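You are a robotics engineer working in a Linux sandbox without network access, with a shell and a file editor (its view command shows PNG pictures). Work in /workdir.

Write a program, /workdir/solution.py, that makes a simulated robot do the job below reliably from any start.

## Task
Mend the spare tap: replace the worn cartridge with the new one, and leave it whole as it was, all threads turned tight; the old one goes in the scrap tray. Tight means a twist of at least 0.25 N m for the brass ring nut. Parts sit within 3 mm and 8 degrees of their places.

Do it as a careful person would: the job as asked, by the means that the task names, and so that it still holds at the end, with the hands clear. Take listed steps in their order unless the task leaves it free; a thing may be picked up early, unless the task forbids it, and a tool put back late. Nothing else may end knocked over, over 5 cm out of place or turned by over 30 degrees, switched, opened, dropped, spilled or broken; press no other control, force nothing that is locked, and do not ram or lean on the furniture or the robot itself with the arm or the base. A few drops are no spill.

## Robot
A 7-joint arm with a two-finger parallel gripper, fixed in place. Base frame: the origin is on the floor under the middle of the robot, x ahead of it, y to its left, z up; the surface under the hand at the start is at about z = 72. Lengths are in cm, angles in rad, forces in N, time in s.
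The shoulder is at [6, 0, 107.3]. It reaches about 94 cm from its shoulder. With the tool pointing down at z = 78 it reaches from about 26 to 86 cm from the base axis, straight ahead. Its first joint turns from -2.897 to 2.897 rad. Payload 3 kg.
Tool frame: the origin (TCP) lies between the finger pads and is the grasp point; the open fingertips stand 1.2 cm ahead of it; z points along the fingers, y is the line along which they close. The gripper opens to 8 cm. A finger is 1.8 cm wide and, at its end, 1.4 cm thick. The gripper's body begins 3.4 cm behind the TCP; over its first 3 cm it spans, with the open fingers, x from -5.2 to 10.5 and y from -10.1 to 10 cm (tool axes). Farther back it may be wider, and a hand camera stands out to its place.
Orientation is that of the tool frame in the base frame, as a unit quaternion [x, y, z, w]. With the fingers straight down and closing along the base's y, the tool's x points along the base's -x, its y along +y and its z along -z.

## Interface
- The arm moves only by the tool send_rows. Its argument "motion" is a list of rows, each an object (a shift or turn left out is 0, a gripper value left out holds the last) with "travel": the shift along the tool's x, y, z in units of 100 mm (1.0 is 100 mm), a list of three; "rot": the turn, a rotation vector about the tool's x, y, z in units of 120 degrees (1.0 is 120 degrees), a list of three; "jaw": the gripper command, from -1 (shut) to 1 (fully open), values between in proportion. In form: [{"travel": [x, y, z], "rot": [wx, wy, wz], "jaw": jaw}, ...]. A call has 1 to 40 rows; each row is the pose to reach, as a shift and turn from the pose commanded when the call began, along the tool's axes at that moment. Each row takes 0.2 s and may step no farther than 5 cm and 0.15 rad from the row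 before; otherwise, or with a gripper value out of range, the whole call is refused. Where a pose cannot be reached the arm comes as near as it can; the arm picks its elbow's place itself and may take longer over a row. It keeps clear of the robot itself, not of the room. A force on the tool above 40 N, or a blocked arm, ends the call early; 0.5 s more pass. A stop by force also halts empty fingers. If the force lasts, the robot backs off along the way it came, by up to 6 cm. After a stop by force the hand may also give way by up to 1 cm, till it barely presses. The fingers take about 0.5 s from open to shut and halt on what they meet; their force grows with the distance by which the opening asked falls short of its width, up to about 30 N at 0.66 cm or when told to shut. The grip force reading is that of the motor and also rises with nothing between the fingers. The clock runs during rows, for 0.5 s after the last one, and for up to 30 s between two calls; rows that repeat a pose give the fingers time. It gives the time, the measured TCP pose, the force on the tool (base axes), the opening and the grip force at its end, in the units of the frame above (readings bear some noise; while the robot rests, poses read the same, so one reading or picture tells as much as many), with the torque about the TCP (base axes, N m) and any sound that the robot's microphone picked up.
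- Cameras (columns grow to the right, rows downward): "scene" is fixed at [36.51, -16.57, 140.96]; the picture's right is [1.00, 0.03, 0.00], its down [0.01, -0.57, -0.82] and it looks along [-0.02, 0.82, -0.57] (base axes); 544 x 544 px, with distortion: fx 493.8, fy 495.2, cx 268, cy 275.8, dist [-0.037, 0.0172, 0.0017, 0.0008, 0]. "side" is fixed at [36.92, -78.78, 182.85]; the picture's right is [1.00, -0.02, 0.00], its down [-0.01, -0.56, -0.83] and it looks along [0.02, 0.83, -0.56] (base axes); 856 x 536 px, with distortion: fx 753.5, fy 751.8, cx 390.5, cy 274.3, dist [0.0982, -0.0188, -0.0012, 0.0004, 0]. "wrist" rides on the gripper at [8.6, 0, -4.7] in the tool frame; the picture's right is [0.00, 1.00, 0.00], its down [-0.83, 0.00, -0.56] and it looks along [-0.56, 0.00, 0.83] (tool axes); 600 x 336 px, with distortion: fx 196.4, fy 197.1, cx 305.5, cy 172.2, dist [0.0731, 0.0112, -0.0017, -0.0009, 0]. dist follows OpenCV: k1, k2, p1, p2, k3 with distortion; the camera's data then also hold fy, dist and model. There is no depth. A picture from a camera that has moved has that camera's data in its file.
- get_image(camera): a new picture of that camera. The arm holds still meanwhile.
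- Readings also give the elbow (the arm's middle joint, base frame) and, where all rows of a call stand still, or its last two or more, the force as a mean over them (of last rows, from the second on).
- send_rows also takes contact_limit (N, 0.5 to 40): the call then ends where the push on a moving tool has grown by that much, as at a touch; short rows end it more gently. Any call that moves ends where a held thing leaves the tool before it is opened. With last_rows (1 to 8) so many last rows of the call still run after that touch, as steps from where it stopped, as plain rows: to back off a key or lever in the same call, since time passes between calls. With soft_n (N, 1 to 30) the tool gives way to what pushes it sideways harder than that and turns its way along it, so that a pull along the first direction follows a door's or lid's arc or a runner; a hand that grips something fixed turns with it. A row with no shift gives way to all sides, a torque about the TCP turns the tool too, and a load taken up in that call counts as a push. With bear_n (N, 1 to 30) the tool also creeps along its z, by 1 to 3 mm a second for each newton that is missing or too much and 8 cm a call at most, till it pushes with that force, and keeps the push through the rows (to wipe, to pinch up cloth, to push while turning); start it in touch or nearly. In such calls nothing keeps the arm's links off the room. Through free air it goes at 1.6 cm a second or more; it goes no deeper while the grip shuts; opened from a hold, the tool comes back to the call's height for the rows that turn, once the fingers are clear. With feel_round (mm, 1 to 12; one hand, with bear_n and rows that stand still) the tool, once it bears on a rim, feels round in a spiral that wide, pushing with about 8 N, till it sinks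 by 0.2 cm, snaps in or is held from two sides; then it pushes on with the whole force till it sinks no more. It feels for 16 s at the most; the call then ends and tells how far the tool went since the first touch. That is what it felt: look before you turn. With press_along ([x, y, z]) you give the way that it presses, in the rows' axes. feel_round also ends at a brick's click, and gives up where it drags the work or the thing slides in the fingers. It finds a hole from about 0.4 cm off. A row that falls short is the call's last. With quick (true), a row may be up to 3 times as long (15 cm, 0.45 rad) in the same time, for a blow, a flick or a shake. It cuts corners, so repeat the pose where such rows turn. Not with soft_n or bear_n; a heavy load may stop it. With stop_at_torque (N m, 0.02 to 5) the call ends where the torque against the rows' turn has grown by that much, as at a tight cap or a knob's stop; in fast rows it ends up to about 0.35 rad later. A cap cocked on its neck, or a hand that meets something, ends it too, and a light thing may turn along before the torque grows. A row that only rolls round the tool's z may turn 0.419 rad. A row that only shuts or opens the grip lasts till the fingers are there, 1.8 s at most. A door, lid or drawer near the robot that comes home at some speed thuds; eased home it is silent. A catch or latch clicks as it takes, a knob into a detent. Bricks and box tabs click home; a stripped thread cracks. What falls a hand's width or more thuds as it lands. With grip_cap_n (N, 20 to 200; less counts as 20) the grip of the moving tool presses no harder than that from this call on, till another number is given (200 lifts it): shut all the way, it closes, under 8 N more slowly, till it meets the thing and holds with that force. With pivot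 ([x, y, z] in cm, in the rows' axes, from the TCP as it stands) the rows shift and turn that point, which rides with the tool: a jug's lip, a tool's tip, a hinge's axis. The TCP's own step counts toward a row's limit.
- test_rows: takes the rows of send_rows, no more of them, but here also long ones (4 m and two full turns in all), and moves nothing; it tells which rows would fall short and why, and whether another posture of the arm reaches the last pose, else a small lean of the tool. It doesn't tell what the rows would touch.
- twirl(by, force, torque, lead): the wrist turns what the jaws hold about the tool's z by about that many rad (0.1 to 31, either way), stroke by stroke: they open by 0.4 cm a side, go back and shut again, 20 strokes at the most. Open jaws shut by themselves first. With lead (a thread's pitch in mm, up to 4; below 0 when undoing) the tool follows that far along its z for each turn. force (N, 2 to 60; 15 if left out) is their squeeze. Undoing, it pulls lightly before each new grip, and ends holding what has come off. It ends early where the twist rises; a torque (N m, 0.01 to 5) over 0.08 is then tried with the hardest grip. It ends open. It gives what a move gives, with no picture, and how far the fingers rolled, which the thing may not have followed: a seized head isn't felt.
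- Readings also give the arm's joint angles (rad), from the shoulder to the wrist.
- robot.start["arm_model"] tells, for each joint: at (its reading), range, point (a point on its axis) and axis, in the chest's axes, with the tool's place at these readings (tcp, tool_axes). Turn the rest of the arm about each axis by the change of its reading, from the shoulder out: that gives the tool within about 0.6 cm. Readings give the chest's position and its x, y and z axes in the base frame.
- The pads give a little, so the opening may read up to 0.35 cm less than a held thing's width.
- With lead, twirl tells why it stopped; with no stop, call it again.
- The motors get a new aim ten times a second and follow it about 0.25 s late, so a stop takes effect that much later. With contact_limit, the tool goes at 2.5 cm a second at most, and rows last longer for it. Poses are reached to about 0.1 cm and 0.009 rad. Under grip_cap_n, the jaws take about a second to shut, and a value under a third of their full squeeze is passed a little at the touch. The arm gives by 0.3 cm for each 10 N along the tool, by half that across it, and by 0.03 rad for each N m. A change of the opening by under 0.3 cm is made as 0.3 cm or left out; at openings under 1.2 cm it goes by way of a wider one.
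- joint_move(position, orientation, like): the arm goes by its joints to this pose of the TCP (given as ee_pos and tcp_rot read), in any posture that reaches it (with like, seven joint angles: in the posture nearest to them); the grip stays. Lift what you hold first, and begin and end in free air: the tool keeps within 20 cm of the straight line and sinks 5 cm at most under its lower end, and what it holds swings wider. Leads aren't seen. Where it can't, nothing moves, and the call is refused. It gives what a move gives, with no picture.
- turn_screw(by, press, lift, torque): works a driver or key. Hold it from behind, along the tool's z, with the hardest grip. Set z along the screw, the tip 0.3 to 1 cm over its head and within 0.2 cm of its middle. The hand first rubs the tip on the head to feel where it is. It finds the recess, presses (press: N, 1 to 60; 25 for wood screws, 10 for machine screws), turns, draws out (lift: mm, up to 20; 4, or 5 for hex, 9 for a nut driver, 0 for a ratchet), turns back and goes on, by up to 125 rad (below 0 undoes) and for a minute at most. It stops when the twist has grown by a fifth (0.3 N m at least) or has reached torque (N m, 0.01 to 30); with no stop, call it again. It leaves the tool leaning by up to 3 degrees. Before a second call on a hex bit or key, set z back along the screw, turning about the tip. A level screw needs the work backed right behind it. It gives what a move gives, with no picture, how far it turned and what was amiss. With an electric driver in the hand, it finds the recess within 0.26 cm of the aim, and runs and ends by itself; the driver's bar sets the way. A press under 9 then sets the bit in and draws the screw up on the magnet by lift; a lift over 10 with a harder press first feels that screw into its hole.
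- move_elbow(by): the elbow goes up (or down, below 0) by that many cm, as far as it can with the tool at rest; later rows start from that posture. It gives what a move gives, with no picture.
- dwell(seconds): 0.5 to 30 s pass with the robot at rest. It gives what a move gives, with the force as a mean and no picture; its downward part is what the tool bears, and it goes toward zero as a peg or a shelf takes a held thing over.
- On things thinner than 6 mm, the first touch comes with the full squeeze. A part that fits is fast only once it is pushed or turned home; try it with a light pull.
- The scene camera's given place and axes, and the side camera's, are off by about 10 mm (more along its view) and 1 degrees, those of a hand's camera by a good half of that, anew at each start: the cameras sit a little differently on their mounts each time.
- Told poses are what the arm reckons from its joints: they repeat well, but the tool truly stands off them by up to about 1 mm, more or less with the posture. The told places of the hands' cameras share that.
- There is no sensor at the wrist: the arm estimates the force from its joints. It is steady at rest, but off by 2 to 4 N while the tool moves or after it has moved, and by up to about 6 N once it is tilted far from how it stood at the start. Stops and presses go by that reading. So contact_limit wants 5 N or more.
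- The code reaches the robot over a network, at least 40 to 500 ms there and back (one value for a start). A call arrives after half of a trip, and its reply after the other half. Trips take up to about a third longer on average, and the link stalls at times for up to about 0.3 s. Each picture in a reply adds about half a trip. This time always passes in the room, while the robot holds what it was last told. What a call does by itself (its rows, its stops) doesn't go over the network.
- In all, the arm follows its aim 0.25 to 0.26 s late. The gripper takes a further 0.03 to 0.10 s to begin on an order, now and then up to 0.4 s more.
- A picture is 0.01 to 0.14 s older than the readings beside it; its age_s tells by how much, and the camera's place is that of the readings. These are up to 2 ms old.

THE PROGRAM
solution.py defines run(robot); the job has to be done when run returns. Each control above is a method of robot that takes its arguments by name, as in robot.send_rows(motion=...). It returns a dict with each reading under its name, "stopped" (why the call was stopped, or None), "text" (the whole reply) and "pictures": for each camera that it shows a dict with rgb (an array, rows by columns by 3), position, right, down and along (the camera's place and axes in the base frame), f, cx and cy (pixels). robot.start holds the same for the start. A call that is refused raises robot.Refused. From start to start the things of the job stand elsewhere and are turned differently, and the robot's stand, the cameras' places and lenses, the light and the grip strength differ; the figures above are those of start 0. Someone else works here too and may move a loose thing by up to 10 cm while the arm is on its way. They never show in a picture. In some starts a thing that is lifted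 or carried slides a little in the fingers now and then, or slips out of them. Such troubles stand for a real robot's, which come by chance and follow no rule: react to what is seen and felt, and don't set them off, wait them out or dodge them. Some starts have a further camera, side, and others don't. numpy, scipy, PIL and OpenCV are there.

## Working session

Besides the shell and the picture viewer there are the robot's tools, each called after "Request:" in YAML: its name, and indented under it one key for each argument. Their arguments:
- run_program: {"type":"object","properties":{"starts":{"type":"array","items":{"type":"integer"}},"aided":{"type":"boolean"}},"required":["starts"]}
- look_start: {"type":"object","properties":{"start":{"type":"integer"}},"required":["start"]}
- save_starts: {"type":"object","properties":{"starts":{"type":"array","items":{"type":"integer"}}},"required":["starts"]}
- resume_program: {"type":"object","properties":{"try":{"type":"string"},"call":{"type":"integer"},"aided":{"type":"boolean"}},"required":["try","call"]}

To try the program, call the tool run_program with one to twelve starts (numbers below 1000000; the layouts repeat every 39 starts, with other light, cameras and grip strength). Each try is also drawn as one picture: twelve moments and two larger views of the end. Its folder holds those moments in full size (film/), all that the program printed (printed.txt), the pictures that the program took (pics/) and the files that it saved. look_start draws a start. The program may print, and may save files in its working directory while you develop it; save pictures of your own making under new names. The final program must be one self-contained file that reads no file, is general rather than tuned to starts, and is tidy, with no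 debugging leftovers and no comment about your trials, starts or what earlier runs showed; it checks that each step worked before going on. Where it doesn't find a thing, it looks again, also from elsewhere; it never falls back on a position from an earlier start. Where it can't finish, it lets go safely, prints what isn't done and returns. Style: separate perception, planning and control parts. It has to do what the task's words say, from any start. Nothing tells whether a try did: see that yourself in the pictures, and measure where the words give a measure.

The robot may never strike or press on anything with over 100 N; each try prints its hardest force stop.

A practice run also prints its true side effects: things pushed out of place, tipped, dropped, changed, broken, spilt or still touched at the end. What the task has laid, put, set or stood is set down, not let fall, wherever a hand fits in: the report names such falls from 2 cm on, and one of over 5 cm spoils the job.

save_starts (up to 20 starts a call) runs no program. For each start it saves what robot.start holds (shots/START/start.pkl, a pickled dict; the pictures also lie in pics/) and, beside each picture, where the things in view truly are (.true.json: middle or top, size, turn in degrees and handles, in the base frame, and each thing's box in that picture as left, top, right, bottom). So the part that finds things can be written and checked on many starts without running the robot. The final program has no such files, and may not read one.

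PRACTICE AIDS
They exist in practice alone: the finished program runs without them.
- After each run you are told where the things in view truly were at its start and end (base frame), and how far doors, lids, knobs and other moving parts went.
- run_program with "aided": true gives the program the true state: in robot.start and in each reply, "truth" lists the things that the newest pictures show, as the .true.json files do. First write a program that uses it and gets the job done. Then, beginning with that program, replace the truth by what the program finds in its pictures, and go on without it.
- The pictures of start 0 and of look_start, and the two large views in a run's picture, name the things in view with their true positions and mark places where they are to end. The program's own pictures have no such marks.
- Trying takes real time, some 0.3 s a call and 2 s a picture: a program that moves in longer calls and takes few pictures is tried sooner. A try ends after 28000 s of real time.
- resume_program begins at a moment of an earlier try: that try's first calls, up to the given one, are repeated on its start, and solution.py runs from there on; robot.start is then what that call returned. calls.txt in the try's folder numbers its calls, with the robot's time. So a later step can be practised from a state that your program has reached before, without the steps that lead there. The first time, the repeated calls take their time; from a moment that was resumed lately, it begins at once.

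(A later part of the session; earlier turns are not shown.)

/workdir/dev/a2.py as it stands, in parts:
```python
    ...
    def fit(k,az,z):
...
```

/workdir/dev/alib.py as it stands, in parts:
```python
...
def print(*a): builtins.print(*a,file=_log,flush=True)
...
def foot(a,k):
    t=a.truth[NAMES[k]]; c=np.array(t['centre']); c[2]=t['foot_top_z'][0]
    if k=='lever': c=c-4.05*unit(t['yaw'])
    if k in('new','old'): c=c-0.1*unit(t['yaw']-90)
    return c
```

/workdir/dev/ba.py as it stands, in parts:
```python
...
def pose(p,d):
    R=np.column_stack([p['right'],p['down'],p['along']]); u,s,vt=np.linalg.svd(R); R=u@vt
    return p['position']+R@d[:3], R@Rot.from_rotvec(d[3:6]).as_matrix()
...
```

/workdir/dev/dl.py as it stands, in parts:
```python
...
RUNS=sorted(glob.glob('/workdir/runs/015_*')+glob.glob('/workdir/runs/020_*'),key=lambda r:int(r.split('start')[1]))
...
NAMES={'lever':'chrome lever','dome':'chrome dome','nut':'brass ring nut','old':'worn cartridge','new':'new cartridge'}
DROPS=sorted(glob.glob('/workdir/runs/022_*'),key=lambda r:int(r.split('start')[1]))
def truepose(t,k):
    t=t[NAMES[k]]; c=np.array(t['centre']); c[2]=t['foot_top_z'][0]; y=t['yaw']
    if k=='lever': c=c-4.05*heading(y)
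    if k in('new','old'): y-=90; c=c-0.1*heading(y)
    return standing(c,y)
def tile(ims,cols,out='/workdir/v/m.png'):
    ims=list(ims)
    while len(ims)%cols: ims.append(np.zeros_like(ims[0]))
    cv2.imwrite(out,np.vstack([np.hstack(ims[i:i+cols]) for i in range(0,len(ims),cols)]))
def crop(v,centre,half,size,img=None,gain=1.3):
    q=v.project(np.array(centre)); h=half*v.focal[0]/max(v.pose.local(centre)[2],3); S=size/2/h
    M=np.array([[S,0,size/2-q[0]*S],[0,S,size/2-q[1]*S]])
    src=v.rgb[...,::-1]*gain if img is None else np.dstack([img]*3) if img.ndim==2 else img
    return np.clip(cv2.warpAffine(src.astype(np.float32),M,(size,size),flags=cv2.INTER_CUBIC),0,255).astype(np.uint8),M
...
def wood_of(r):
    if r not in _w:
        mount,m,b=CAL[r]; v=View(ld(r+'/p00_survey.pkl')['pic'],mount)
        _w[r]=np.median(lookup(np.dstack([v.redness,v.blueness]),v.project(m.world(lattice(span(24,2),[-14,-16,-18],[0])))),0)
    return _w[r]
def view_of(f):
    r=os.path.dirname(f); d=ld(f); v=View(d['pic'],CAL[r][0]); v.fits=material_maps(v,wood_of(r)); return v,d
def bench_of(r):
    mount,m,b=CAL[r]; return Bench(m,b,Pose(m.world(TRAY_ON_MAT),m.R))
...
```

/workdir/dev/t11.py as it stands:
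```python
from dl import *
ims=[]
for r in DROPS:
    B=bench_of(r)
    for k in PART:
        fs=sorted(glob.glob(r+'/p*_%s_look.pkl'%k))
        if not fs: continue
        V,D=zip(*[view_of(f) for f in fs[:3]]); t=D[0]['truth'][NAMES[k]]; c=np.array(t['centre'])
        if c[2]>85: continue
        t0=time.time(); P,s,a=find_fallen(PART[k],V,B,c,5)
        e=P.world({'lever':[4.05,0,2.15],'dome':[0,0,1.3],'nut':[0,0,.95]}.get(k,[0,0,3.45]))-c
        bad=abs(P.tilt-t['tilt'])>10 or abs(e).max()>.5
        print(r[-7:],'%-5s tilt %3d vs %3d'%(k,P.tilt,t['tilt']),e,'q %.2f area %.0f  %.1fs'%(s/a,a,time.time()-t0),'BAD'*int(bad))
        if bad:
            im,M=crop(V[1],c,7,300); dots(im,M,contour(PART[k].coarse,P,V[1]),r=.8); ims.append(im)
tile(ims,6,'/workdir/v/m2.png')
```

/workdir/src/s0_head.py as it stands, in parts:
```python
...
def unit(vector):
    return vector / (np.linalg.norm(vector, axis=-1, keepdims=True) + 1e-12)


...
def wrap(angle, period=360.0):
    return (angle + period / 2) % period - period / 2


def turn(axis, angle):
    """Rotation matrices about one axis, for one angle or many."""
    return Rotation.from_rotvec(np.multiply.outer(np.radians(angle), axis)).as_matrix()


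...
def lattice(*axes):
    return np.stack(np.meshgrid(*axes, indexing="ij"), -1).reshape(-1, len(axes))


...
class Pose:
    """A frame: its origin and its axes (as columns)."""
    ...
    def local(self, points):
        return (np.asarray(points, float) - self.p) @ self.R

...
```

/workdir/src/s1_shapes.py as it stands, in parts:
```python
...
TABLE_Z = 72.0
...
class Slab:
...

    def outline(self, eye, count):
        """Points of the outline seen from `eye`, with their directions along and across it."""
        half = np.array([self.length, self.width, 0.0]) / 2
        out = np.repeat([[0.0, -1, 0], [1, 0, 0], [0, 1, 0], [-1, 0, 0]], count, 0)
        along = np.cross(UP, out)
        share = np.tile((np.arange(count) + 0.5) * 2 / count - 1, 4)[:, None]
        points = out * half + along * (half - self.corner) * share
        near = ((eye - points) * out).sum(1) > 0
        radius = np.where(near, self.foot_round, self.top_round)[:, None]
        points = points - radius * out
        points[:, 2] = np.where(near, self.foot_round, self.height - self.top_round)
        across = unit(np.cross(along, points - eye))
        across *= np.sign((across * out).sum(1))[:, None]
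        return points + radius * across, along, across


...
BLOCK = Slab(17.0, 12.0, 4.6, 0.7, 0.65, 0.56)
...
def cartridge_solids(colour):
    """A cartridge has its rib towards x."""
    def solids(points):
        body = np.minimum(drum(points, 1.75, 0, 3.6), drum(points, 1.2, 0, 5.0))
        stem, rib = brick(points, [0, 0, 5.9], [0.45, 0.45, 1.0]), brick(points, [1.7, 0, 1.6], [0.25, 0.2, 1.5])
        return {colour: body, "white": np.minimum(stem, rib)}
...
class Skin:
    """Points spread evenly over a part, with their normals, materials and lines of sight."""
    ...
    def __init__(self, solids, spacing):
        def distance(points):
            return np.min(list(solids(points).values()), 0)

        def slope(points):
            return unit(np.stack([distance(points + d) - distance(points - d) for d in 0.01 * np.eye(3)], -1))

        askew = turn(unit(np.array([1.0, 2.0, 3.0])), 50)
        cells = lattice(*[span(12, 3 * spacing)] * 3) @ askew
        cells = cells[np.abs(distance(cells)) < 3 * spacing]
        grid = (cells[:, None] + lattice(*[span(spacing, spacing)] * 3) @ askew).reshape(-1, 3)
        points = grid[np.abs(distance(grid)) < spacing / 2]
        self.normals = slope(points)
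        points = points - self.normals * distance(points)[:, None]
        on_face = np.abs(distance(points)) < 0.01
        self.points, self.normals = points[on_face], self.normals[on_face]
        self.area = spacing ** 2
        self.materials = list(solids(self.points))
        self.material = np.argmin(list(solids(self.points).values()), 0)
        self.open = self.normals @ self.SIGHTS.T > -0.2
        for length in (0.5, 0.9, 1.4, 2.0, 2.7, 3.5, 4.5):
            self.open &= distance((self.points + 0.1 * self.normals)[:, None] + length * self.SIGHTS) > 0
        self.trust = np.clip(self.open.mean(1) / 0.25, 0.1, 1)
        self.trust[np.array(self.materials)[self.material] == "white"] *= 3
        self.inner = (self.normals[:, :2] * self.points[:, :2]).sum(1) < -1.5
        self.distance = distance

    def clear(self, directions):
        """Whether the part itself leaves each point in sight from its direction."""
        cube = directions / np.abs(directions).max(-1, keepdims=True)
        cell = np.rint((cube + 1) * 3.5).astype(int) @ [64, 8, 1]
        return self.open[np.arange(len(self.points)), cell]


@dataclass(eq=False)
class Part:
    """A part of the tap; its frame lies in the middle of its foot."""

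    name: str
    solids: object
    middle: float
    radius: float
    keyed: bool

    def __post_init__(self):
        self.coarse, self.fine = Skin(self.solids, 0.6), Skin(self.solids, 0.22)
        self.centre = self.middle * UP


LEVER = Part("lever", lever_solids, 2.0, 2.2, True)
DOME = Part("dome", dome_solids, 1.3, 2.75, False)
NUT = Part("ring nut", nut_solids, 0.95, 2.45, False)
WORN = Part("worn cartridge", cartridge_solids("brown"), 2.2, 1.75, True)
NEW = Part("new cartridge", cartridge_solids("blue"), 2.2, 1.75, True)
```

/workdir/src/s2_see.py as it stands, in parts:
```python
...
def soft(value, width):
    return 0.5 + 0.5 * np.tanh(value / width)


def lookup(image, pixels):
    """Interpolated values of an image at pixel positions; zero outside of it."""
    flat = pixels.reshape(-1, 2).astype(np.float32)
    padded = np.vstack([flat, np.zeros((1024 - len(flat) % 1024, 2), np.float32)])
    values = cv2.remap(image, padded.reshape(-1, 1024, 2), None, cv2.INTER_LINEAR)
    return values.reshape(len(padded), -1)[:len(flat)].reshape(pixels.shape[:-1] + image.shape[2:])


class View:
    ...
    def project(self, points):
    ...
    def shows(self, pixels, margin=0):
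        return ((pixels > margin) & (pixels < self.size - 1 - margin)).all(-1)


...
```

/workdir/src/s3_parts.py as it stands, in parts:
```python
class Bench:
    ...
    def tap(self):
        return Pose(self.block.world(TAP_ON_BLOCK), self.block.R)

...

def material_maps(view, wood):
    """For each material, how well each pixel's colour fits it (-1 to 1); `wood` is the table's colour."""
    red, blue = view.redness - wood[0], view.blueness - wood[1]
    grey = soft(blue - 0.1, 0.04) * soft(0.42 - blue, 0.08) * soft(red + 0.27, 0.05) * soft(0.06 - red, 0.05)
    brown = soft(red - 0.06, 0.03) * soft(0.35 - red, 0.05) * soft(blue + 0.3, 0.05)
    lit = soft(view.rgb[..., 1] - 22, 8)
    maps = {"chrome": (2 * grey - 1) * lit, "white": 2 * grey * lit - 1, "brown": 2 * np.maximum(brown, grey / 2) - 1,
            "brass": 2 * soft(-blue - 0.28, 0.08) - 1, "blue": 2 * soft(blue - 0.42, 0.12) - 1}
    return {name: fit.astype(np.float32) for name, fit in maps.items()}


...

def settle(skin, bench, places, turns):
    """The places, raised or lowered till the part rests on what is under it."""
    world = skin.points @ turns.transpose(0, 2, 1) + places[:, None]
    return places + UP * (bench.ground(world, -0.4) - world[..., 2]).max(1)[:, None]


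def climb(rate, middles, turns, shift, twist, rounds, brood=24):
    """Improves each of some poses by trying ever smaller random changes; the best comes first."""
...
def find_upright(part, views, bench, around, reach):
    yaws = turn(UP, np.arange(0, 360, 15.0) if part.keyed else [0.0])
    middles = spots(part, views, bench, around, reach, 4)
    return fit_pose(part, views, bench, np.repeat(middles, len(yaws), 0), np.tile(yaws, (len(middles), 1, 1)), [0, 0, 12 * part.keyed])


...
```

View /workdir/v/m.png

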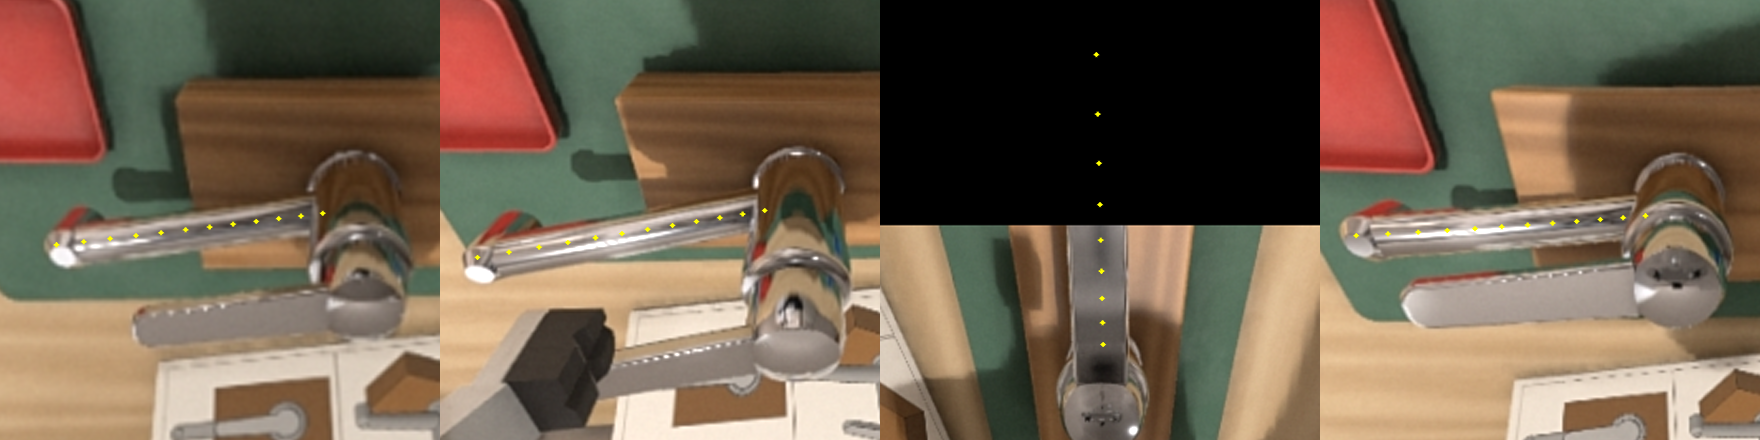

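View /workdir/v/m2.png

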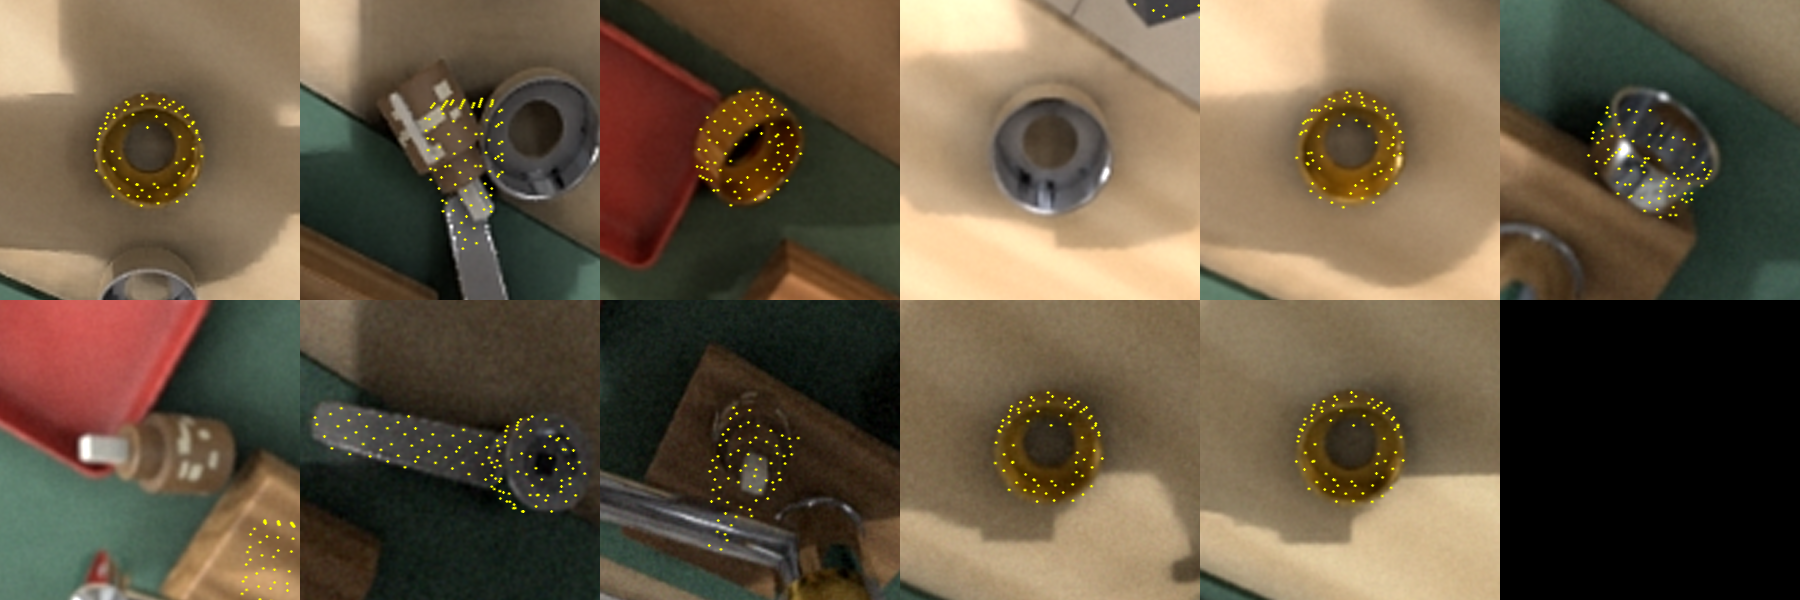

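```bash
cd /workdir/src && python - <<'E'
s=open('s1_shapes.py').read()
s=s.replace('''        self.trust = np.clip(self.open.mean(1) / 0.25, 0.1, 1)
        self.trust[np.array(self.materials)[self.material] == "white"] *= 3
        self.inner = (self.normals[:, :2] * self.points[:, :2]).sum(1) < -1.5
        self.distance = distance
''','''        self.inner = (self.normals[:, :2] * self.points[:, :2]).sum(1) < -1.5
''')
s=s.replace('''        self.area = spacing ** 2
        self.materials = list(solids(self.points))
        self.material = np.argmin(list(solids(self.points).values()), 0)
''','''        self.materials = list(solids(self.points))
        self.material = np.argmin(list(solids(self.points).values()), 0)
        self.weight = spacing ** 2 * np.where(np.array(self.materials)[self.material] == "white", 3.0, 1.0)
''')
a=s.index("@dataclass(eq=False)")
s=s[:a]+'''@dataclass(eq=False)
class Part:
    """A part of the tap; its frame lies in the middle of its foot.

    `middle` is the height of its bulk, `seat` that of its foot over the tap's when it is home,
    `grip` and `width` tell where the fingers hold it for fitting, and `holds` lists the heights
    and widths at which they can take it in any other way.
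    """

    name: str
    solids: object
    middle: float
    seat: float
    grip: float
    width: float
    holds: tuple
    keyed: bool

    def __post_init__(self):
        self.coarse, self.fine = Skin(self.solids, 0.6), Skin(self.solids, 0.22)
        self.centre = self.middle * UP


CARTRIDGE = dict(middle=2.2, seat=9.2, grip=6.35, width=0.9, holds=((4.5, 2.4), (2.4, 3.5)), keyed=True)
LEVER = Part("lever", lever_solids, 2.0, 13.85, 1.75, 4.4, ((1.75, 4.4), (0.8, 4.4)), True)
DOME = Part("dome", dome_solids, 1.3, 11.2, 1.85, 5.5, ((1.7, 5.5), (0.9, 5.5)), False)
NUT = Part("ring nut", nut_solids, 0.95, 11.3, 1.7, 4.9, ((1.6, 4.9), (0.95, 4.9), (0.25, 4.9)), False)
WORN = Part("worn cartridge", cartridge_solids("brown"), **CARTRIDGE)
NEW = Part("new cartridge", cartridge_solids("blue"), **CARTRIDGE)
SLOT_AZIMUTH = -90.0


def block_of(low, high, step):
    """Points that fill a box."""
    return lattice(*[np.linspace(a, b, int(np.ceil((b - a) / step)) + 1) for a, b in zip(low, high)])


def rod(start, end, radius):
    """Points that fill a level-ended rod."""
    disc = block_of([-radius, -radius, 0], [radius, radius, 0], 0.3)
    disc = disc[np.linalg.norm(disc, axis=1) <= radius]
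    return (np.linspace(start, end, 30)[:, None] + disc).reshape(-1, 3)


def fingers(opening):
    """Points of the two fingers, in the tool's frame."""
    finger = np.vstack([block_of([-0.9, 0, -1.0], [0.9, 1.4, 1.2], 0.5), block_of([-1.1, 0.3, -3.4], [1.1, 2.8, -1.3], 0.6)])
    return [(finger + [0, opening / 2, 0]) * [1, side, 1] for side in (-1, 1)]


TAP_BODY = rod([0, 0, 4.5], [0, 0, 12.6], 2.9)
SPOUT = np.vstack([rod([2, 0, 8.3], [16, 0, 11.8], 1.3), rod([2, 0, 6.1], [16, 0, 8.0], 1.3)])
LEAFLET = block_of([-32, 0, 0], [34, 26, 0], 0.3)
LEAFLET = LEAFLET + [0, 13, 0] + np.outer(np.minimum(2.0 * LEAFLET[:, 1], 28), UP)

'''
open('s1_shapes.py','w').write(s)
s=open('s3_parts.py').read()
a=s.index("def material_maps"); b=s.index("def settle")
s=s[:a]+'''def covered(view, solids):
    """Mask of the pixels that these convex clouds of points cover."""
    mask = np.zeros(view.redness.shape, np.uint8)
    for points in solids:
        points = points[view.pose.local(points)[:, 2] > 1.0]
        if len(points) > 2:
            cv2.fillConvexPoly(mask, cv2.convexHull(np.rint(view.project(points)).astype(np.int32)), 1)
    return cv2.dilate(mask, np.ones((3, 3))) > 0


def grade_colours(view, wood, bench, clutter):
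    """Notes in the view how well each pixel fits each material, from -1 to 1.

    Colours are taken relative to `wood`, that of the table. `clutter` lists known things that
    could be mistaken for the part.
    """
    def disc(diameter):
        size = int(diameter * view.focal[0] / (view.pose.p[2] - TABLE_Z)) | 1
        return cv2.getStructuringElement(cv2.MORPH_ELLIPSE, (size, size))

    red, blue = view.redness - wood[0], view.blueness - wood[1]
    lit = soft(view.rgb[..., 1] - 22, 8)
    grey = soft(blue - 0.1, 0.04) * soft(0.42 - blue, 0.08) * soft(red + 0.27, 0.05) * soft(0.06 - red, 0.05)
    wide = cv2.morphologyEx((grey > 0.3).astype(np.uint8), cv2.MORPH_OPEN, np.ones(disc(6.0).shape))
    grey = grey * (1 - cv2.dilate(wide, disc(1.0)))
    brown = soft(red - 0.06, 0.03) * soft(0.35 - red, 0.05) * soft(blue + 0.3, 0.05)
    brown = cv2.morphologyEx(cv2.medianBlur(brown.astype(np.float32), 5), cv2.MORPH_CLOSE, disc(0.9))
    on_block = covered(view, [bench.block.world(BLOCK.corners())])
    brown = np.where(on_block, 0.5 + 0.5 * soft(blue, 0.04) * soft(red + 0.2, 0.05), brown)
    grades = {"chrome": (2 * grey - 1) * lit, "white": 2 * grey * lit - 1, "brown": 2 * brown - 1,
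              "brass": 2 * soft(-blue - 0.28, 0.08) - 1, "blue": 2 * soft(blue - 0.42, 0.12) - 1}
    hidden = covered(view, clutter)
    view.grades = {name: np.where(hidden & (name != "blue"), -0.2, grade).astype(np.float32)
                   for name, grade in grades.items()}


def agreement(skin, views, places, turns):
    """For many poses: the area of a part whose colour the views bear out, and its area in sight.

    Chrome counts only where it mirrors what is above it; elsewhere it looks like the table.
    """
    points, normals, turns = (a.astype(np.float32) for a in (skin.points, skin.normals, turns))
    world = points @ turns.transpose(0, 2, 1) + places[:, None].astype(np.float32)
    open_upwards = turns[:, 2, 2:] < 0
    support = area = 0.0
    for view in views:
        eye = np.einsum("nij,ni->nj", turns, view.pose.p - places).astype(np.float32)
        sight = unit(eye[:, None] - points)
        facing = np.einsum("nki,ki->nk", sight, normals)
        weight = np.maximum(facing, 0) * skin.clear(sight) * skin.weight * (~skin.inner | open_upwards)
        if "chrome" in skin.materials:
            mirrored = 2 * facing * (turns[:, 2] @ normals.T) - np.einsum("nki,ni->nk", sight, turns[:, 2])
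            weight = weight * soft(mirrored + 2 * skin.inner, 0.2)
        pixels = view.project(world)
        for index, name in enumerate(skin.materials):
            made_of = skin.material == index
            support = support + (weight[:, made_of] * lookup(view.grades[name], pixels[:, made_of])).sum(1)
        area = area + weight.sum(1)
    return support / len(views), area / len(views)


'''+s[b:]
s=s.replace("v.fits[","v.grades[")
s+='''
def find_on_tap(part, views, bench):
    """The pose of a part that stands on the tap, at any height, and the quality of the fit."""
    tries = lattice(part.seat + np.arange(-1.0, 4.5, 0.1), np.arange(0, 360, 10.0) if part.keyed else [0.0])
    places, turns = bench.tap.p + np.outer(tries[:, 0], UP), turn(UP, bench.tap.yaw + tries[:, 1])
    best = agreement(part.coarse, views, places, turns)[0].argmax()
    places, turns = climb(lambda p, t: agreement(part.fine, views, p, t)[0], places[[best]], turns[[best]], [0, 0, 0.2], [0, 0, 5], 8)
    support, area = agreement(part.fine, views, places, turns)
    return Pose(places[0], turns[0]), float(support[0]), float(area[0])


def find_rib(views, foot):
    """Azimuth of the pale rib on the upright blue cartridge, or None if no view shows it."""
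    azimuths = np.arange(0, 360, 2.0)
    out = turn(UP, azimuths)[:, :, 0]
    points = foot + 1.9 * out[:, None] + np.outer(np.linspace(0.7, 2.9, 8), UP)
    pale = weight = 0.0
    for view in views:
        pixels = view.project(points)
        colour = lookup(view.rgb, pixels)
        bright = np.log(colour[..., 0] + 6).mean(1)
        facing = np.maximum(out @ unit(view.pose.p - foot - 2 * UP) - 0.1, 0) * view.shows(pixels).all(1)
        pale = pale + facing * (bright - np.maximum(np.roll(bright, 10), np.roll(bright, -10)))
        weight = weight + facing
    pale = gaussian_filter1d(pale / (weight + 0.05), 1.5, mode="wrap")
    return azimuths[pale.argmax()], pale.max()

'''
open('s3_parts.py','w').write(s)
s=open('s1_shapes.py').read()
s=s.replace('''    def outline(self''','''    def corners(self):
        return lattice([-0.5, 0.5], [-0.5, 0.5], [0.0, 1.0]) * [self.length, self.width, self.height]

    def outline(self''')
open('s1_shapes.py','w').write(s)
E
cd ../dev && python - <<'E'
s=open('dl.py').read()
s=s.replace("def view_of(f):","def view_of(f,tap=True,extra=[]):").replace("v.fits=material_maps(v,wood_of(r)); return v,d","""B=bench_of(r); T=Pose(d['ee'],d['R'])
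    grade_colours(v,wood_of(r),B,[T.world(x) for x in fingers(d['w'])]+[B.tap.world(x) for x in ([TAP_BODY] if tap else [])+[SPOUT,LEAFLET[::50]]]+extra); return v,d""")
open('dl.py','w').write(s)
E
sed -i 's/^for r in DROPS:/for r in DROPS[int(sys.argv[1])::2]:/; s/^tile.*/if ims: tile(ims,6,"\/workdir\/v\/m%s.png"%sys.argv[1])/' t11.py; export OMP_NUM_THREADS=1 OPENBLAS_NUM_THREADS=1; (python t11.py 0 > /tmp/a.txt & python t11.py 1 > /tmp/b.txt; wait; cat /tmp/a.txt /tmp/b.txt | grep -E "BAD|nut|old")
cat > t12.py <<'E'
from dl import *
for r in RUNS+DROPS:
    V,D=zip(*[view_of(f) for f in sorted(glob.glob(r+'/p0*survey.pkl'))]); T=truepose(D[0]['truth'],'new')
    P,s,a=find_upright(NEW,V,bench_of(r),T.p+[2,2,0],8)
    az,q=find_rib(V,P.p); o=[find_rib([v],P.p) for v in V]
    print(r[-7:],(P.p-T.p),'%.2f'%(s/a),'rib %4d err %4d q %.2f'%(wrap(T.yaw+45),wrap(az-T.yaw),q),' '.join('%4d %.2f'%(wrap(a-T.yaw),q) for a,q in o))
E
python t12.py
```

```text
_start0 nut   tilt   0 vs   0 [ 0.02  0.05 -0.04] q 0.74 area 14  1.3s 
_start0 old   tilt  89 vs  90 [ 0.13  0.06 -0.14] q 0.34 area 23  1.7s 
_start3 nut   tilt 143 vs 139 [ 0.09  0.05 -0.1 ] q 0.88 area 16  1.4s 
_start3 old   tilt  91 vs  90 [-0.05  0.14 -0.05] q 0.45 area 23  1.8s 
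_start8 nut   tilt 179 vs 180 [-0.    0.01 -0.04] q 0.78 area 15  1.3s 
_start8 old   tilt  94 vs  90 [-0.09  0.16 -0.05] q 0.44 area 23  1.3s 
start13 nut   tilt   0 vs   0 [-0.06  0.16 -0.04] q 0.83 area 14  1.5s 
start13 old   tilt  64 vs  63 [0.   0.26 0.16] q 0.37 area 21  1.9s 
start22 nut   tilt 177 vs 180 [ 0.1  -0.02  0.05] q 0.81 area 16  0.9s 
start22 old   tilt  90 vs  90 [0.02 0.02 0.05] q 0.31 area 21  1.2s 
_start2 nut   tilt 178 vs 180 [0.11 0.09 0.  ] q 0.82 area 16  1.3s 
_start2 old   tilt  84 vs  83 [ 0.12  0.09 -0.22] q 0.16 area 22  1.7s 
_start7 nut   tilt   9 vs  13 [ 0.08  0.06 -0.17] q 0.84 area 14  1.3s 
_start7 old   tilt  89 vs  90 [-0.15 -0.18  0.08] q 0.26 area 21  1.2s 
_start9 dome  tilt 179 vs   0 [ 0.06 -0.11 -0.05] q 0.63 area 20  2.1s BAD
_start9 nut   tilt   0 vs   0 [-0.02 -0.11 -0.04] q 0.85 area 14  1.5s 
_start9 old   tilt  90 vs  90 [-0.07 -0.23 -0.05] q 0.43 area 22  1.9s 
start20 lever tilt 158 vs 147 [-0.05  0.05 -0.2 ] q 0.79 area 28  4.3s BAD
start20 dome  tilt 163 vs  18 [-0.2  -0.14 -0.07] q 0.61 area 19  2.3s BAD
start20 nut   tilt   4 vs   0 [-0.09 -0.06  0.14] q 0.87 area 14  1.4s 
start20 old   tilt  31 vs   0 [-0.69  1.37  0.35] q 0.18 area 17  1.8s BAD
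start29 nut   tilt 177 vs 180 [0.01 0.   0.05] q 0.81 area 16  0.9s 
start29 old   tilt  90 vs  90 [-0.05  0.02 -0.15] q 0.41 area 23  1.6s 
_start1 [-0.05  0.1   0.01] 0.73 rib   78 err    3 q 0.08  -33 0.00  175 0.06    9 0.01 -155 0.16   -5 0.29
_start2 [0.08 0.21 0.01] 0.66 rib -133 err -134 q 0.00 -180 0.00  176 0.00 -134 0.00  160 0.21  178 0.00
_start3 [0.04 0.09 0.01] 0.62 rib  -14 err   -1 q 0.64   -1 0.64   -1 0.60   -1 0.35    1 0.76   43 0.09
_start4 [-0.07  0.21  0.01] 0.69 rib -124 err   -5 q 0.01  171 0.00   -3 0.01 -137 0.00   43 0.14  159 0.05
_start5 [ 0.05 -0.09  0.01] 0.64 rib   71 err    2 q 0.11  -54 0.03 -174 0.07   16 0.01 -142 0.13   -2 0.47
_start6 [-0.06  0.03  0.01] 0.70 rib   19 err    2 q 0.67    8 0.06    2 0.05    0 0.98    2 0.84   26 0.00
_start7 [0.01 0.17 0.01] 0.66 rib   68 err    7 q 0.03  161 0.00  -29 0.00    7 0.03 -155 0.04  -23 0.00
_start8 [0.02 0.08 0.01] 0.67 rib  -50 err   -1 q 0.79    1 0.91   -1 0.91   -9 0.08   -1 0.61   95 0.00
_start9 [-0.06 -0.12  0.01] 0.66 rib  -61 err   -1 q 0.80    1 0.84   -1 0.95   -3 0.10   -1 0.59  107 0.00
start10 [-0.11 -0.    0.01] 0.67 rib  -50 err   -1 q 0.90    1 0.97    1 1.05   -5 0.24   -1 0.64   95 0.00
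start11 [-0.1   0.02  0.01] 0.70 rib   85 err   12 q 0.00  148 0.00  -36 0.00  -78 0.03 -166 0.12  -40 0.00
start12 [-0.06  0.2   0.01] 0.62 rib  -48 err    1 q 0.85    1 0.93    1 1.06  145 0.00    1 0.86   93 0.00
start13 [-0.01  0.29  0.01] 0.70 rib   73 err    0 q 0.03  -18 0.00  166 0.00    0 0.03    0 0.00  -28 0.00
start14 [0.12 0.06 0.01] 0.65 rib  166 err   75 q 0.00  163 0.01   75 0.00 -157 0.04  -93 0.00 -121 0.00
start15 [-0.04 -0.    0.01] 0.63 rib  -50 err   -1 q 0.72    1 0.72   -1 0.90   -7 0.06   -3 0.53   95 0.00
start16 [-0.2  -0.05  0.01] 0.68 rib  -50 err   -1 q 0.93    1 1.03   -1 1.08   -7 0.12    1 0.71   95 0.00
start17 [-0.    0.03  0.01] 0.68 rib  -50 err   -1 q 0.89    1 0.96   -1 1.06   -5 0.14   -1 0.71   95 0.00
start18 [-0.08  0.05  0.01] 0.65 rib  -50 err   -1 q 0.80    1 0.89    1 1.00   -7 0.07   -1 0.48   95 0.00
_start0 [0.06 0.02 0.01] 0.66 rib  -50 err   -1 q 0.87    1 0.97   -1 1.07   -9 0.08    1 0.62   95 0.00
_start2 [0.1  0.19 0.01] 0.67 rib -133 err -132 q 0.00 -180 0.00  170 0.00 -132 0.00  162 0.16  178 0.00
_start3 [0.05 0.11 0.01] 0.62 rib  -14 err   -1 q 0.70   -1 0.63   -1 0.68   -1 0.44   -1 0.78   49 0.13
_start7 [0.03 0.14 0.01] 0.66 rib   68 err    7 q 0.03  -17 0.00  155 0.00    7 0.03 -155 0.01  -23 0.00
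_start8 [-0.04  0.02  0.01] 0.67 rib  -50 err   -1 q 0.81    1 0.88   -1 0.96   -7 0.10   -1 0.61   95 0.00
_start9 [-0.07 -0.13  0.01] 0.66 rib  -61 err   -1 q 0.83    1 0.84   -1 0.97   -3 0.13   -1 0.64  107 0.00
start13 [-0.    0.29  0.01] 0.70 rib   73 err    2 q 0.07  -18 0.00  164 0.00    2 0.07    0 0.00  -28 0.00
start20 [-0.05  0.03  0.01] 0.68 rib  175 err   60 q 0.00 -120 0.00   60 0.00  -74 0.00  150 0.07 -130 0.00
start22 [0.02 0.09 0.01] 0.68 rib  100 err  125 q 0.00  -47 0.00  125 0.00  -91 0.04 -179 0.04  -55 0.00
start29 [-0.08 -0.01  0.01] 0.63 rib  -16 err    1 q 0.98    1 0.88    1 0.94   -1 0.79   -1 1.03   61 0.00
```

```bash
cd /workdir/src && python - <<'E'
s=open('s3_parts.py').read()
s=s.replace('"chrome": (2 * grey - 1) * lit,','"chrome": 1.5 * (2 * grey - 1) * lit - 0.5,')
open('s3_parts.py','w').write(s)
E
cd ../dev && cat > t6.py <<'E'
from dl import *
ims=[]
for r in DROPS:
    k='old'
    for f in sorted(glob.glob(r+'/p*_%s_look.pkl'%k))[:2]:
        v,d=view_of(f); c=np.array(d['truth'][NAMES[k]]['centre'])
        w=wood_of(r); x=np.dstack([(v.blueness-w[1])*400+128,(np.log(v.rgb[...,1]+6)-4.3)*100+128,(v.redness-w[0])*600+128])
        ims+=[crop(v,c,6,200)[0],crop(v,c,6,200,img=127*(1+v.grades['brown']))[0],crop(v,c,6,200,img=x[...,2])[0]]
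tile(ims,9)
E
python t6.py
```

```text
(no output)
```

View /workdir/v/m.png

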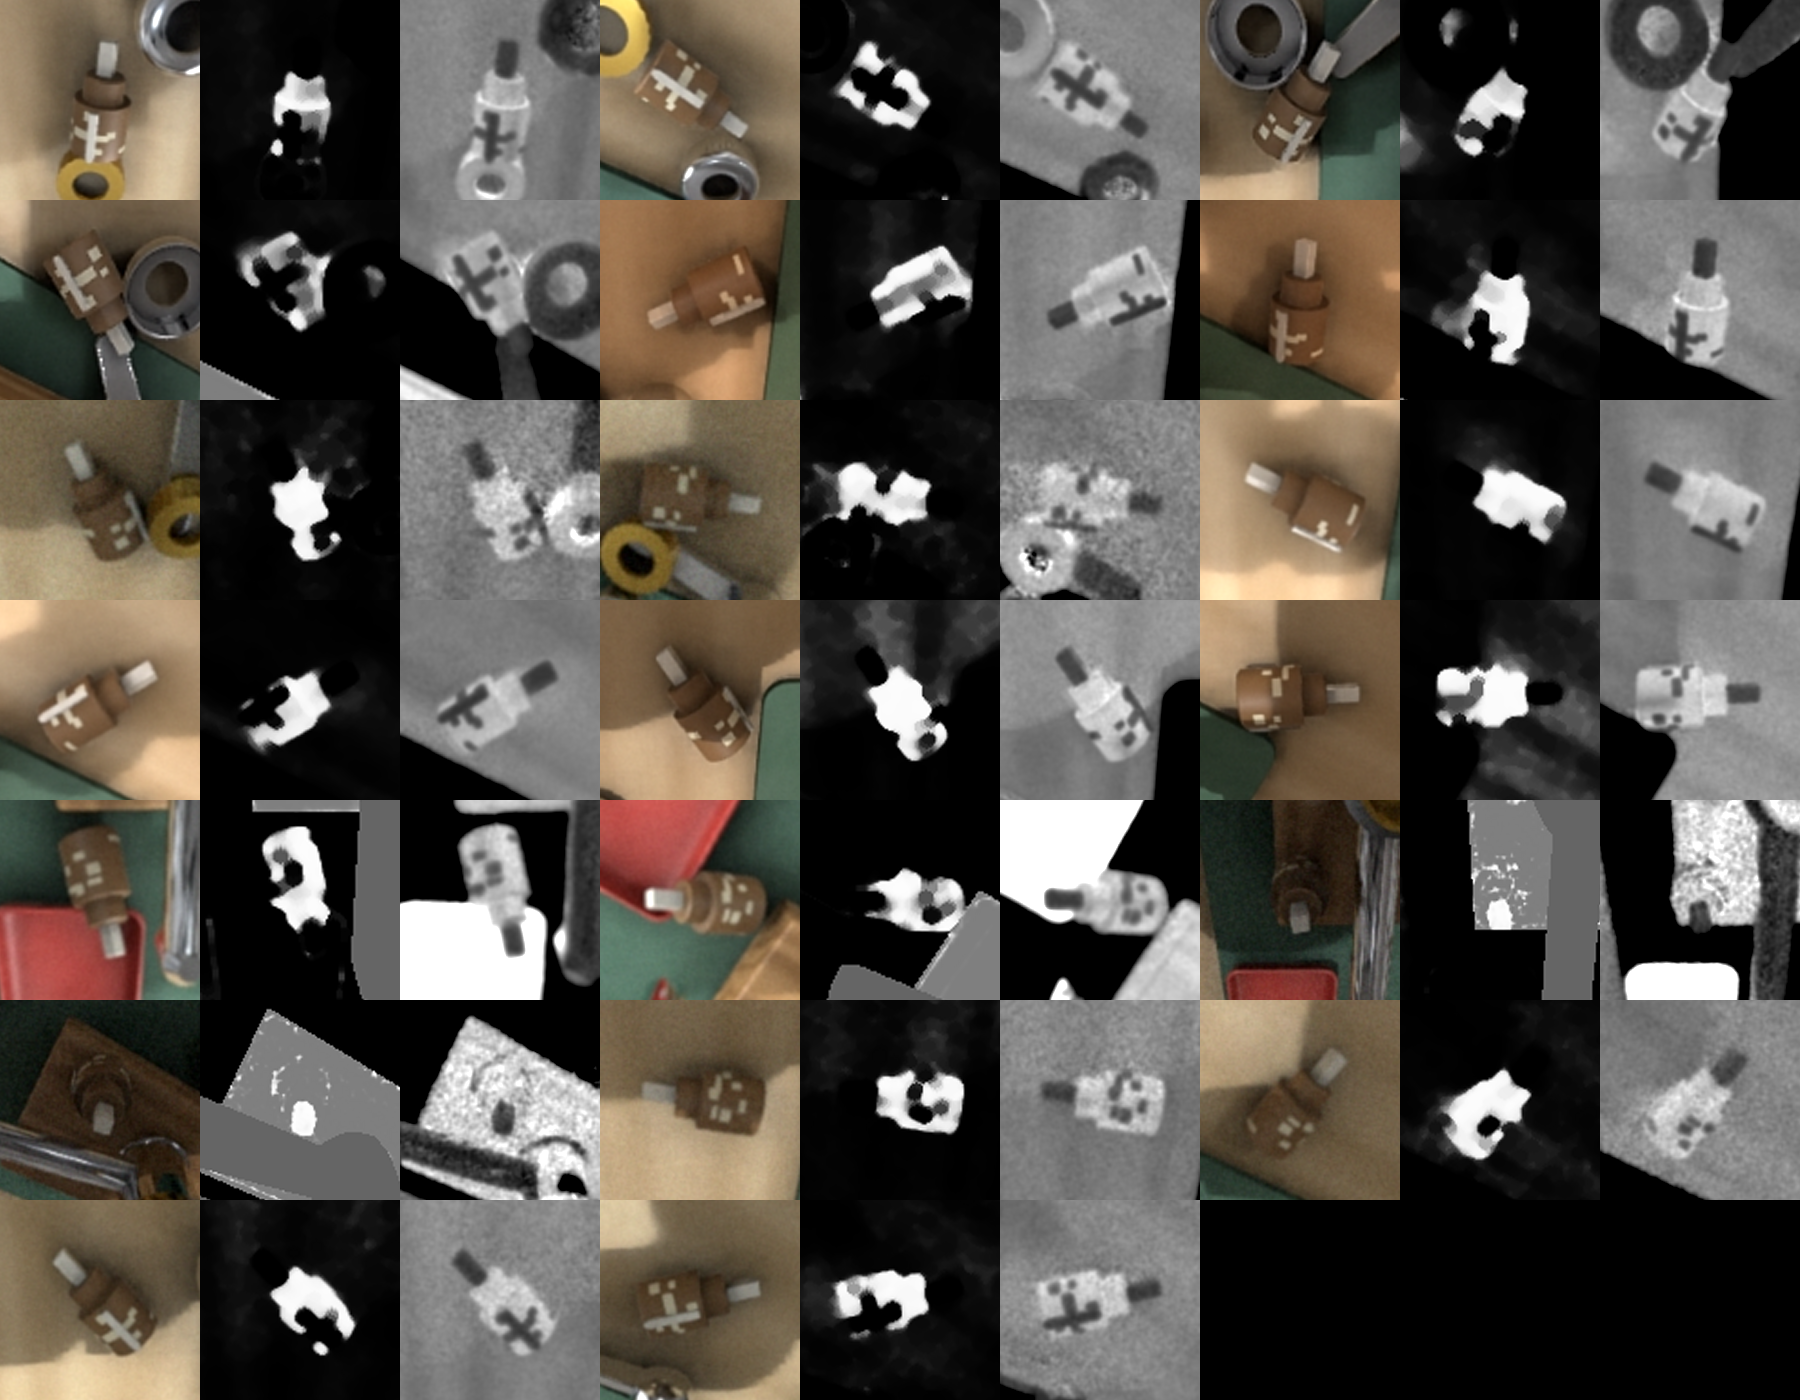

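```bash
cd /workdir/src && python - <<'E'
s=open('s3_parts.py').read()
a=s.index("    brown = soft(red - 0.06"); b=s.index("    grades = {")
s=s[:a]+'''    scale = soft(-red - 0.05, 0.02) * soft(red + 0.2, 0.05) * soft(0.17 - blue, 0.04)
    brown = soft(red - 0.05, 0.03) * soft(0.35 - red, 0.05) * soft(blue + 0.3, 0.05)
    brown = np.where(covered(view, [bench.block.world(BLOCK.corners())]), 0.5, brown)
    brown = cv2.morphologyEx(cv2.medianBlur(np.maximum(brown, scale).astype(np.float32), 3), cv2.MORPH_CLOSE, disc(0.7))
'''+s[b:]
open('s3_parts.py','w').write(s)
E
cd /workdir && grep -A4 -E "^(insert|FEEL)" runs/020_start15/log.txt | grep -v "^{" | cut -c1-250 | head -40; python - <<'E'
import re,glob,numpy as np,pickle
o=[]
for f in glob.glob('runs/020_*/log.txt'):
    for l in open(f):
        m=re.match(r'(go|carry) .*?p\[(.*?)\] az (\S+) q7 (\S+)',l)
        if m:
            p=np.array(m[2].split(),float); b=np.degrees(np.arctan2(p[1],p[0]-6)); o.append([float(m[3])+np.degrees(float(m[4]))-b,float(m[4])])
o=np.array(o); print(np.percentile(o[:,0],[0,5,50,95,100]),o[:,1].max())
d=pickle.load(open('shots/0/start.pkl','rb')); am=d['arm_model']; print(am.keys() if isinstance(am,dict) else type(am)); print(str(am)[:900])
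E
grep -h -A6 test_rows dev/e*.py | head -12; grep -rh -i -m2 "fall short\|falls short\|reach" runs/01[0-9]_*/printed.txt runs/01[0-9]_*/log.txt runs/021*/log.txt 2>/dev/null | cut -c1-300 | head -5
```

```text
insert    t164 p[47.59 60.65 91.75] az 135.0 q7 1.70 el 125 F[ 2.  -0.4 -0.2] Tz 0.10 w 0.83 g 38 held [ 0.02 -0.12  2.95] yaw 180 tilt 0 stopped in row 4: the force on the tool changed by 
FEEL      t184 p[47.5  60.68 88.56] az 136.3 q7 1.68 el 124 F[ 1.8 -0.5  8. ] Tz 0.07 w 0.83 g 38 held [ 0.01 -0.02  2.86] yaw 180 tilt 1  ['the tool went since the first touch: [-0.09, 0.0, -0.02]']
BEAR      t186 p[47.53 60.68 88.54] az 136.4 q7 1.67 el 124 F[ 0.7 -0.8 15.3] Tz 0.07 w 0.83 g 38 held [ 0.03 -0.05  2.94] yaw 181 tilt 0  
jaw       t189 p[47.51 60.68 88.56] az 136.4 q7 1.67 el 124 F[2.1 1.  2.1] Tz 0.13 w 8.01 g 0 held [ 0.02 -0.03  2.86] yaw 181 tilt 0  
go        t190 p[47.37 60.64 92.54] az 136.4 q7 1.68 el 125 F[ 0.4  0.3 -0.1] Tz 0.20 w 8.01 g 0   
--
insert    t215 p[47.61 60.55 87.24] az 299.8 q7 -1.00 el 123 F[ 0.9 -0.4  0.6] Tz 0.04 w 4.69 g 38 held [ 0.   -0.1   0.74] yaw 315 tilt 1 stopped in row 13: the force on the tool changed b 
FEEL      t219 p[47.51 60.64 86.53] az 299.8 q7 -0.99 el 122 F[-0.2  0.3  2.8] Tz 0.01 w 4.69 g 38 held [-0.01 -0.11  0.73] yaw 315 tilt 0 stopped in row 3: it sank and bears again, or is h ['the tool went since the first touch: [-0.13, 0.1, -0.68]']
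jaw       t221 p[47.51 60.64 86.53] az 299.8 q7 -0.99 el 122 F[-0.3 -0.2  2.4] Tz 0.01 w 5.98 g 0 held [-0.01 -0.11  0.73] yaw 315 tilt 0  
twirl     t263 p[47.49 60.65 86.19] az 152.1 q7 1.42 el 123 F[0.1 0.3 0.4] Tz -0.02 w 7.11 g 0 held [-0.08  0.1   0.69] yaw 135 tilt 0  ['fingers rolled: 12.008', 'strokes: 5']
twirl     t309 p[47.45 60.72 86.06] az 280.9 q7 -0.62 el 122 F[ 0.4 -0.3  0.9] Tz -0.05 w 7.07 g 0 held [ 0.03 -0.05  0.86] yaw 320 tilt 0 the twist at the wrist rose to the torque asked fo ['fingers rolled: 6.877', 'strokes: 5']
--
insert    t355 p[47.55 60.67 87.92] az 224.9 q7 0.30 el 123 F[0.  0.1 0.9] Tz -0.01 w 5.42 g 38 held [ 0.09 -0.02  0.42] yaw 89 tilt 0 stopped in row 11: the force on the tool changed b 
FEEL      t360 p[47.51 60.89 86.06] az 225.0 q7 0.30 el 122 F[0.4 0.3 2.2] Tz 0.14 w 5.42 g 38 held [ 0.07 -0.06  0.46] yaw 89 tilt 0 stopped in row 3: it sank and bears again, or is h ['the tool went since the first touch: [-0.02, 0.22, -1.84]']
   !! SLID chrome dome [ 0.08 -0.01 -0.26  0.  ] BEAR
BEAR      t362 p[47.56 60.95 85.7 ] az 224.7 q7 0.31 el 122 F[-0.2 -0.9 29.6] Tz -0.03 w 5.44 g 38 held [ 0.15 -0.07  0.2 ] yaw 89 tilt 0  ['heard: snap']
jaw       t365 p[47.56 60.95 85.7 ] az 224.7 q7 0.31 el 122 F[0.5 1.  1.1] Tz 0.07 w 8.01 g 0 held [ 0.15 -0.07  0.2 ] yaw 89 tilt 0  
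--
insert    t388 p[47.61 60.74 90.  ] az 135.2 q7 1.75 el 124 F[0.4 0.3 1.3] Tz -0.18 w 4.37 g 38 held [-3.91  0.02 -0.31] yaw 180 tilt 1 stopped in row 8: the force on the tool changed by 
FEEL      t406 p[47.49 60.67 88.76] az 134.8 q7 1.75 el 124 F[0.2 0.2 8.4] Tz -0.06 w 4.37 g 38 held [-3.94  0.04 -0.36] yaw 180 tilt 0  ['the tool went since the first touch: [-0.09, -0.04, -0.01]']
BEAR      t409 p[47.46 60.68 88.58] az 134.7 q7 1.75 el 124 F[-0.3 -0.1 27.7] Tz -0.04 w 4.37 g 38 held [-3.97  0.07 -0.45] yaw 180 tilt 0  ['heard: snap']
jaw       t411 p[47.45 60.68 88.61] az 134.7 q7 1.75 el 124 F[ 0.2  0.5 -0.4] Tz -0.03 w 7.97 g 0 held [-3.98  0.07 -0.42] yaw 180 tilt 0  
go        t412 p[47.37 60.37 91.49] az 134.7 q7 1.75 el 125 F[-0.7 -0.9 -0.5] Tz 0.22 w 7.97 g 0   
[160.68025049 173.61550877 183.61389253 198.75431364 209.00298865] 2.01
dict_keys(['at', 'range', 'point', 'axis', 'slides', 'tcp', 'tool_axes'])
{'at': [0.95173, -0.1405, 0.65834, 2.17084, 0.09739, 1.08298, 1.55858], 'range': [[-2.86234, 2.86234], [-1.72788, 1.72788], [-2.86234, 2.86234], [0.10472, 3.03687], [-2.86234, 2.86234], [-0.57596, 3.12414], [-3.64774, 2.07694]], 'point': [[6.0, 0.0, 0.0], [6.0, 0.0, 0.0], [3.43, -3.61, 31.29], [3.07, 4.59, 32.2], [2.69, 42.37, 21.5], [2.69, 42.37, 21.5], [2.79, 51.19, 10.81]], 'axis': [[0.0, 0.0, 1.0], [-0.8144, 0.5803, 0.0], [-0.0813, -0.1141, 0.9901], [-0.9957, -0.0342, -0.0857], [0.0099, 0.8838, -0.4677], [-0.9999, 0.0113, 0.0003], [-0.0003, 0.0011, -1.0]], 'slides': [False, False, False, False, False, False, False], 'tcp': [2.79, 51.2, 0.81], 'tool_axes': [[-1.0, -0.0009, 0.0003], [-0.0009, 1.0, 0.0011], [-0.0003, 0.0011, -1.0]]}
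move_elbow t158 p[22.99 63.91 95.96] az 225.0 q7 0.60 el 132 F[0.  0.6 0.8] w 8.01 g 0   ['out of reach, approached as far as the arm can: row 1']
move_elbow t183 p[22.99 56.92 96.01] az 225.0 q7 0.59 el 136 F[ 1.4 -1.4 -0.6] w 8.00 g 0   ['out of reach, approached as far as the arm can: row 1']
move_elbow t158 p[23.04 64.03 96.02] az 224.9 q7 0.60 el 132 F[0.6 0.6 1.1] w 8.01 g 0   ['out of reach, approached as far as the arm can: row 1']
move_elbow t324 p[51.22 64.03 96.06] az 197.8 q7 0.67 el 119 F[-0.1  0.3  0.2] w 7.96 g 0   ['out of reach, approached as far as the arm can: row 1']
move_elbow t211 p[15.81 63.97 96.02] az 224.9 q7 0.73 el 133 F[-1.6 -0.7 -2. ] w 8.00 g 0   ['out of reach, approached as far as the arm can: row 1']
```

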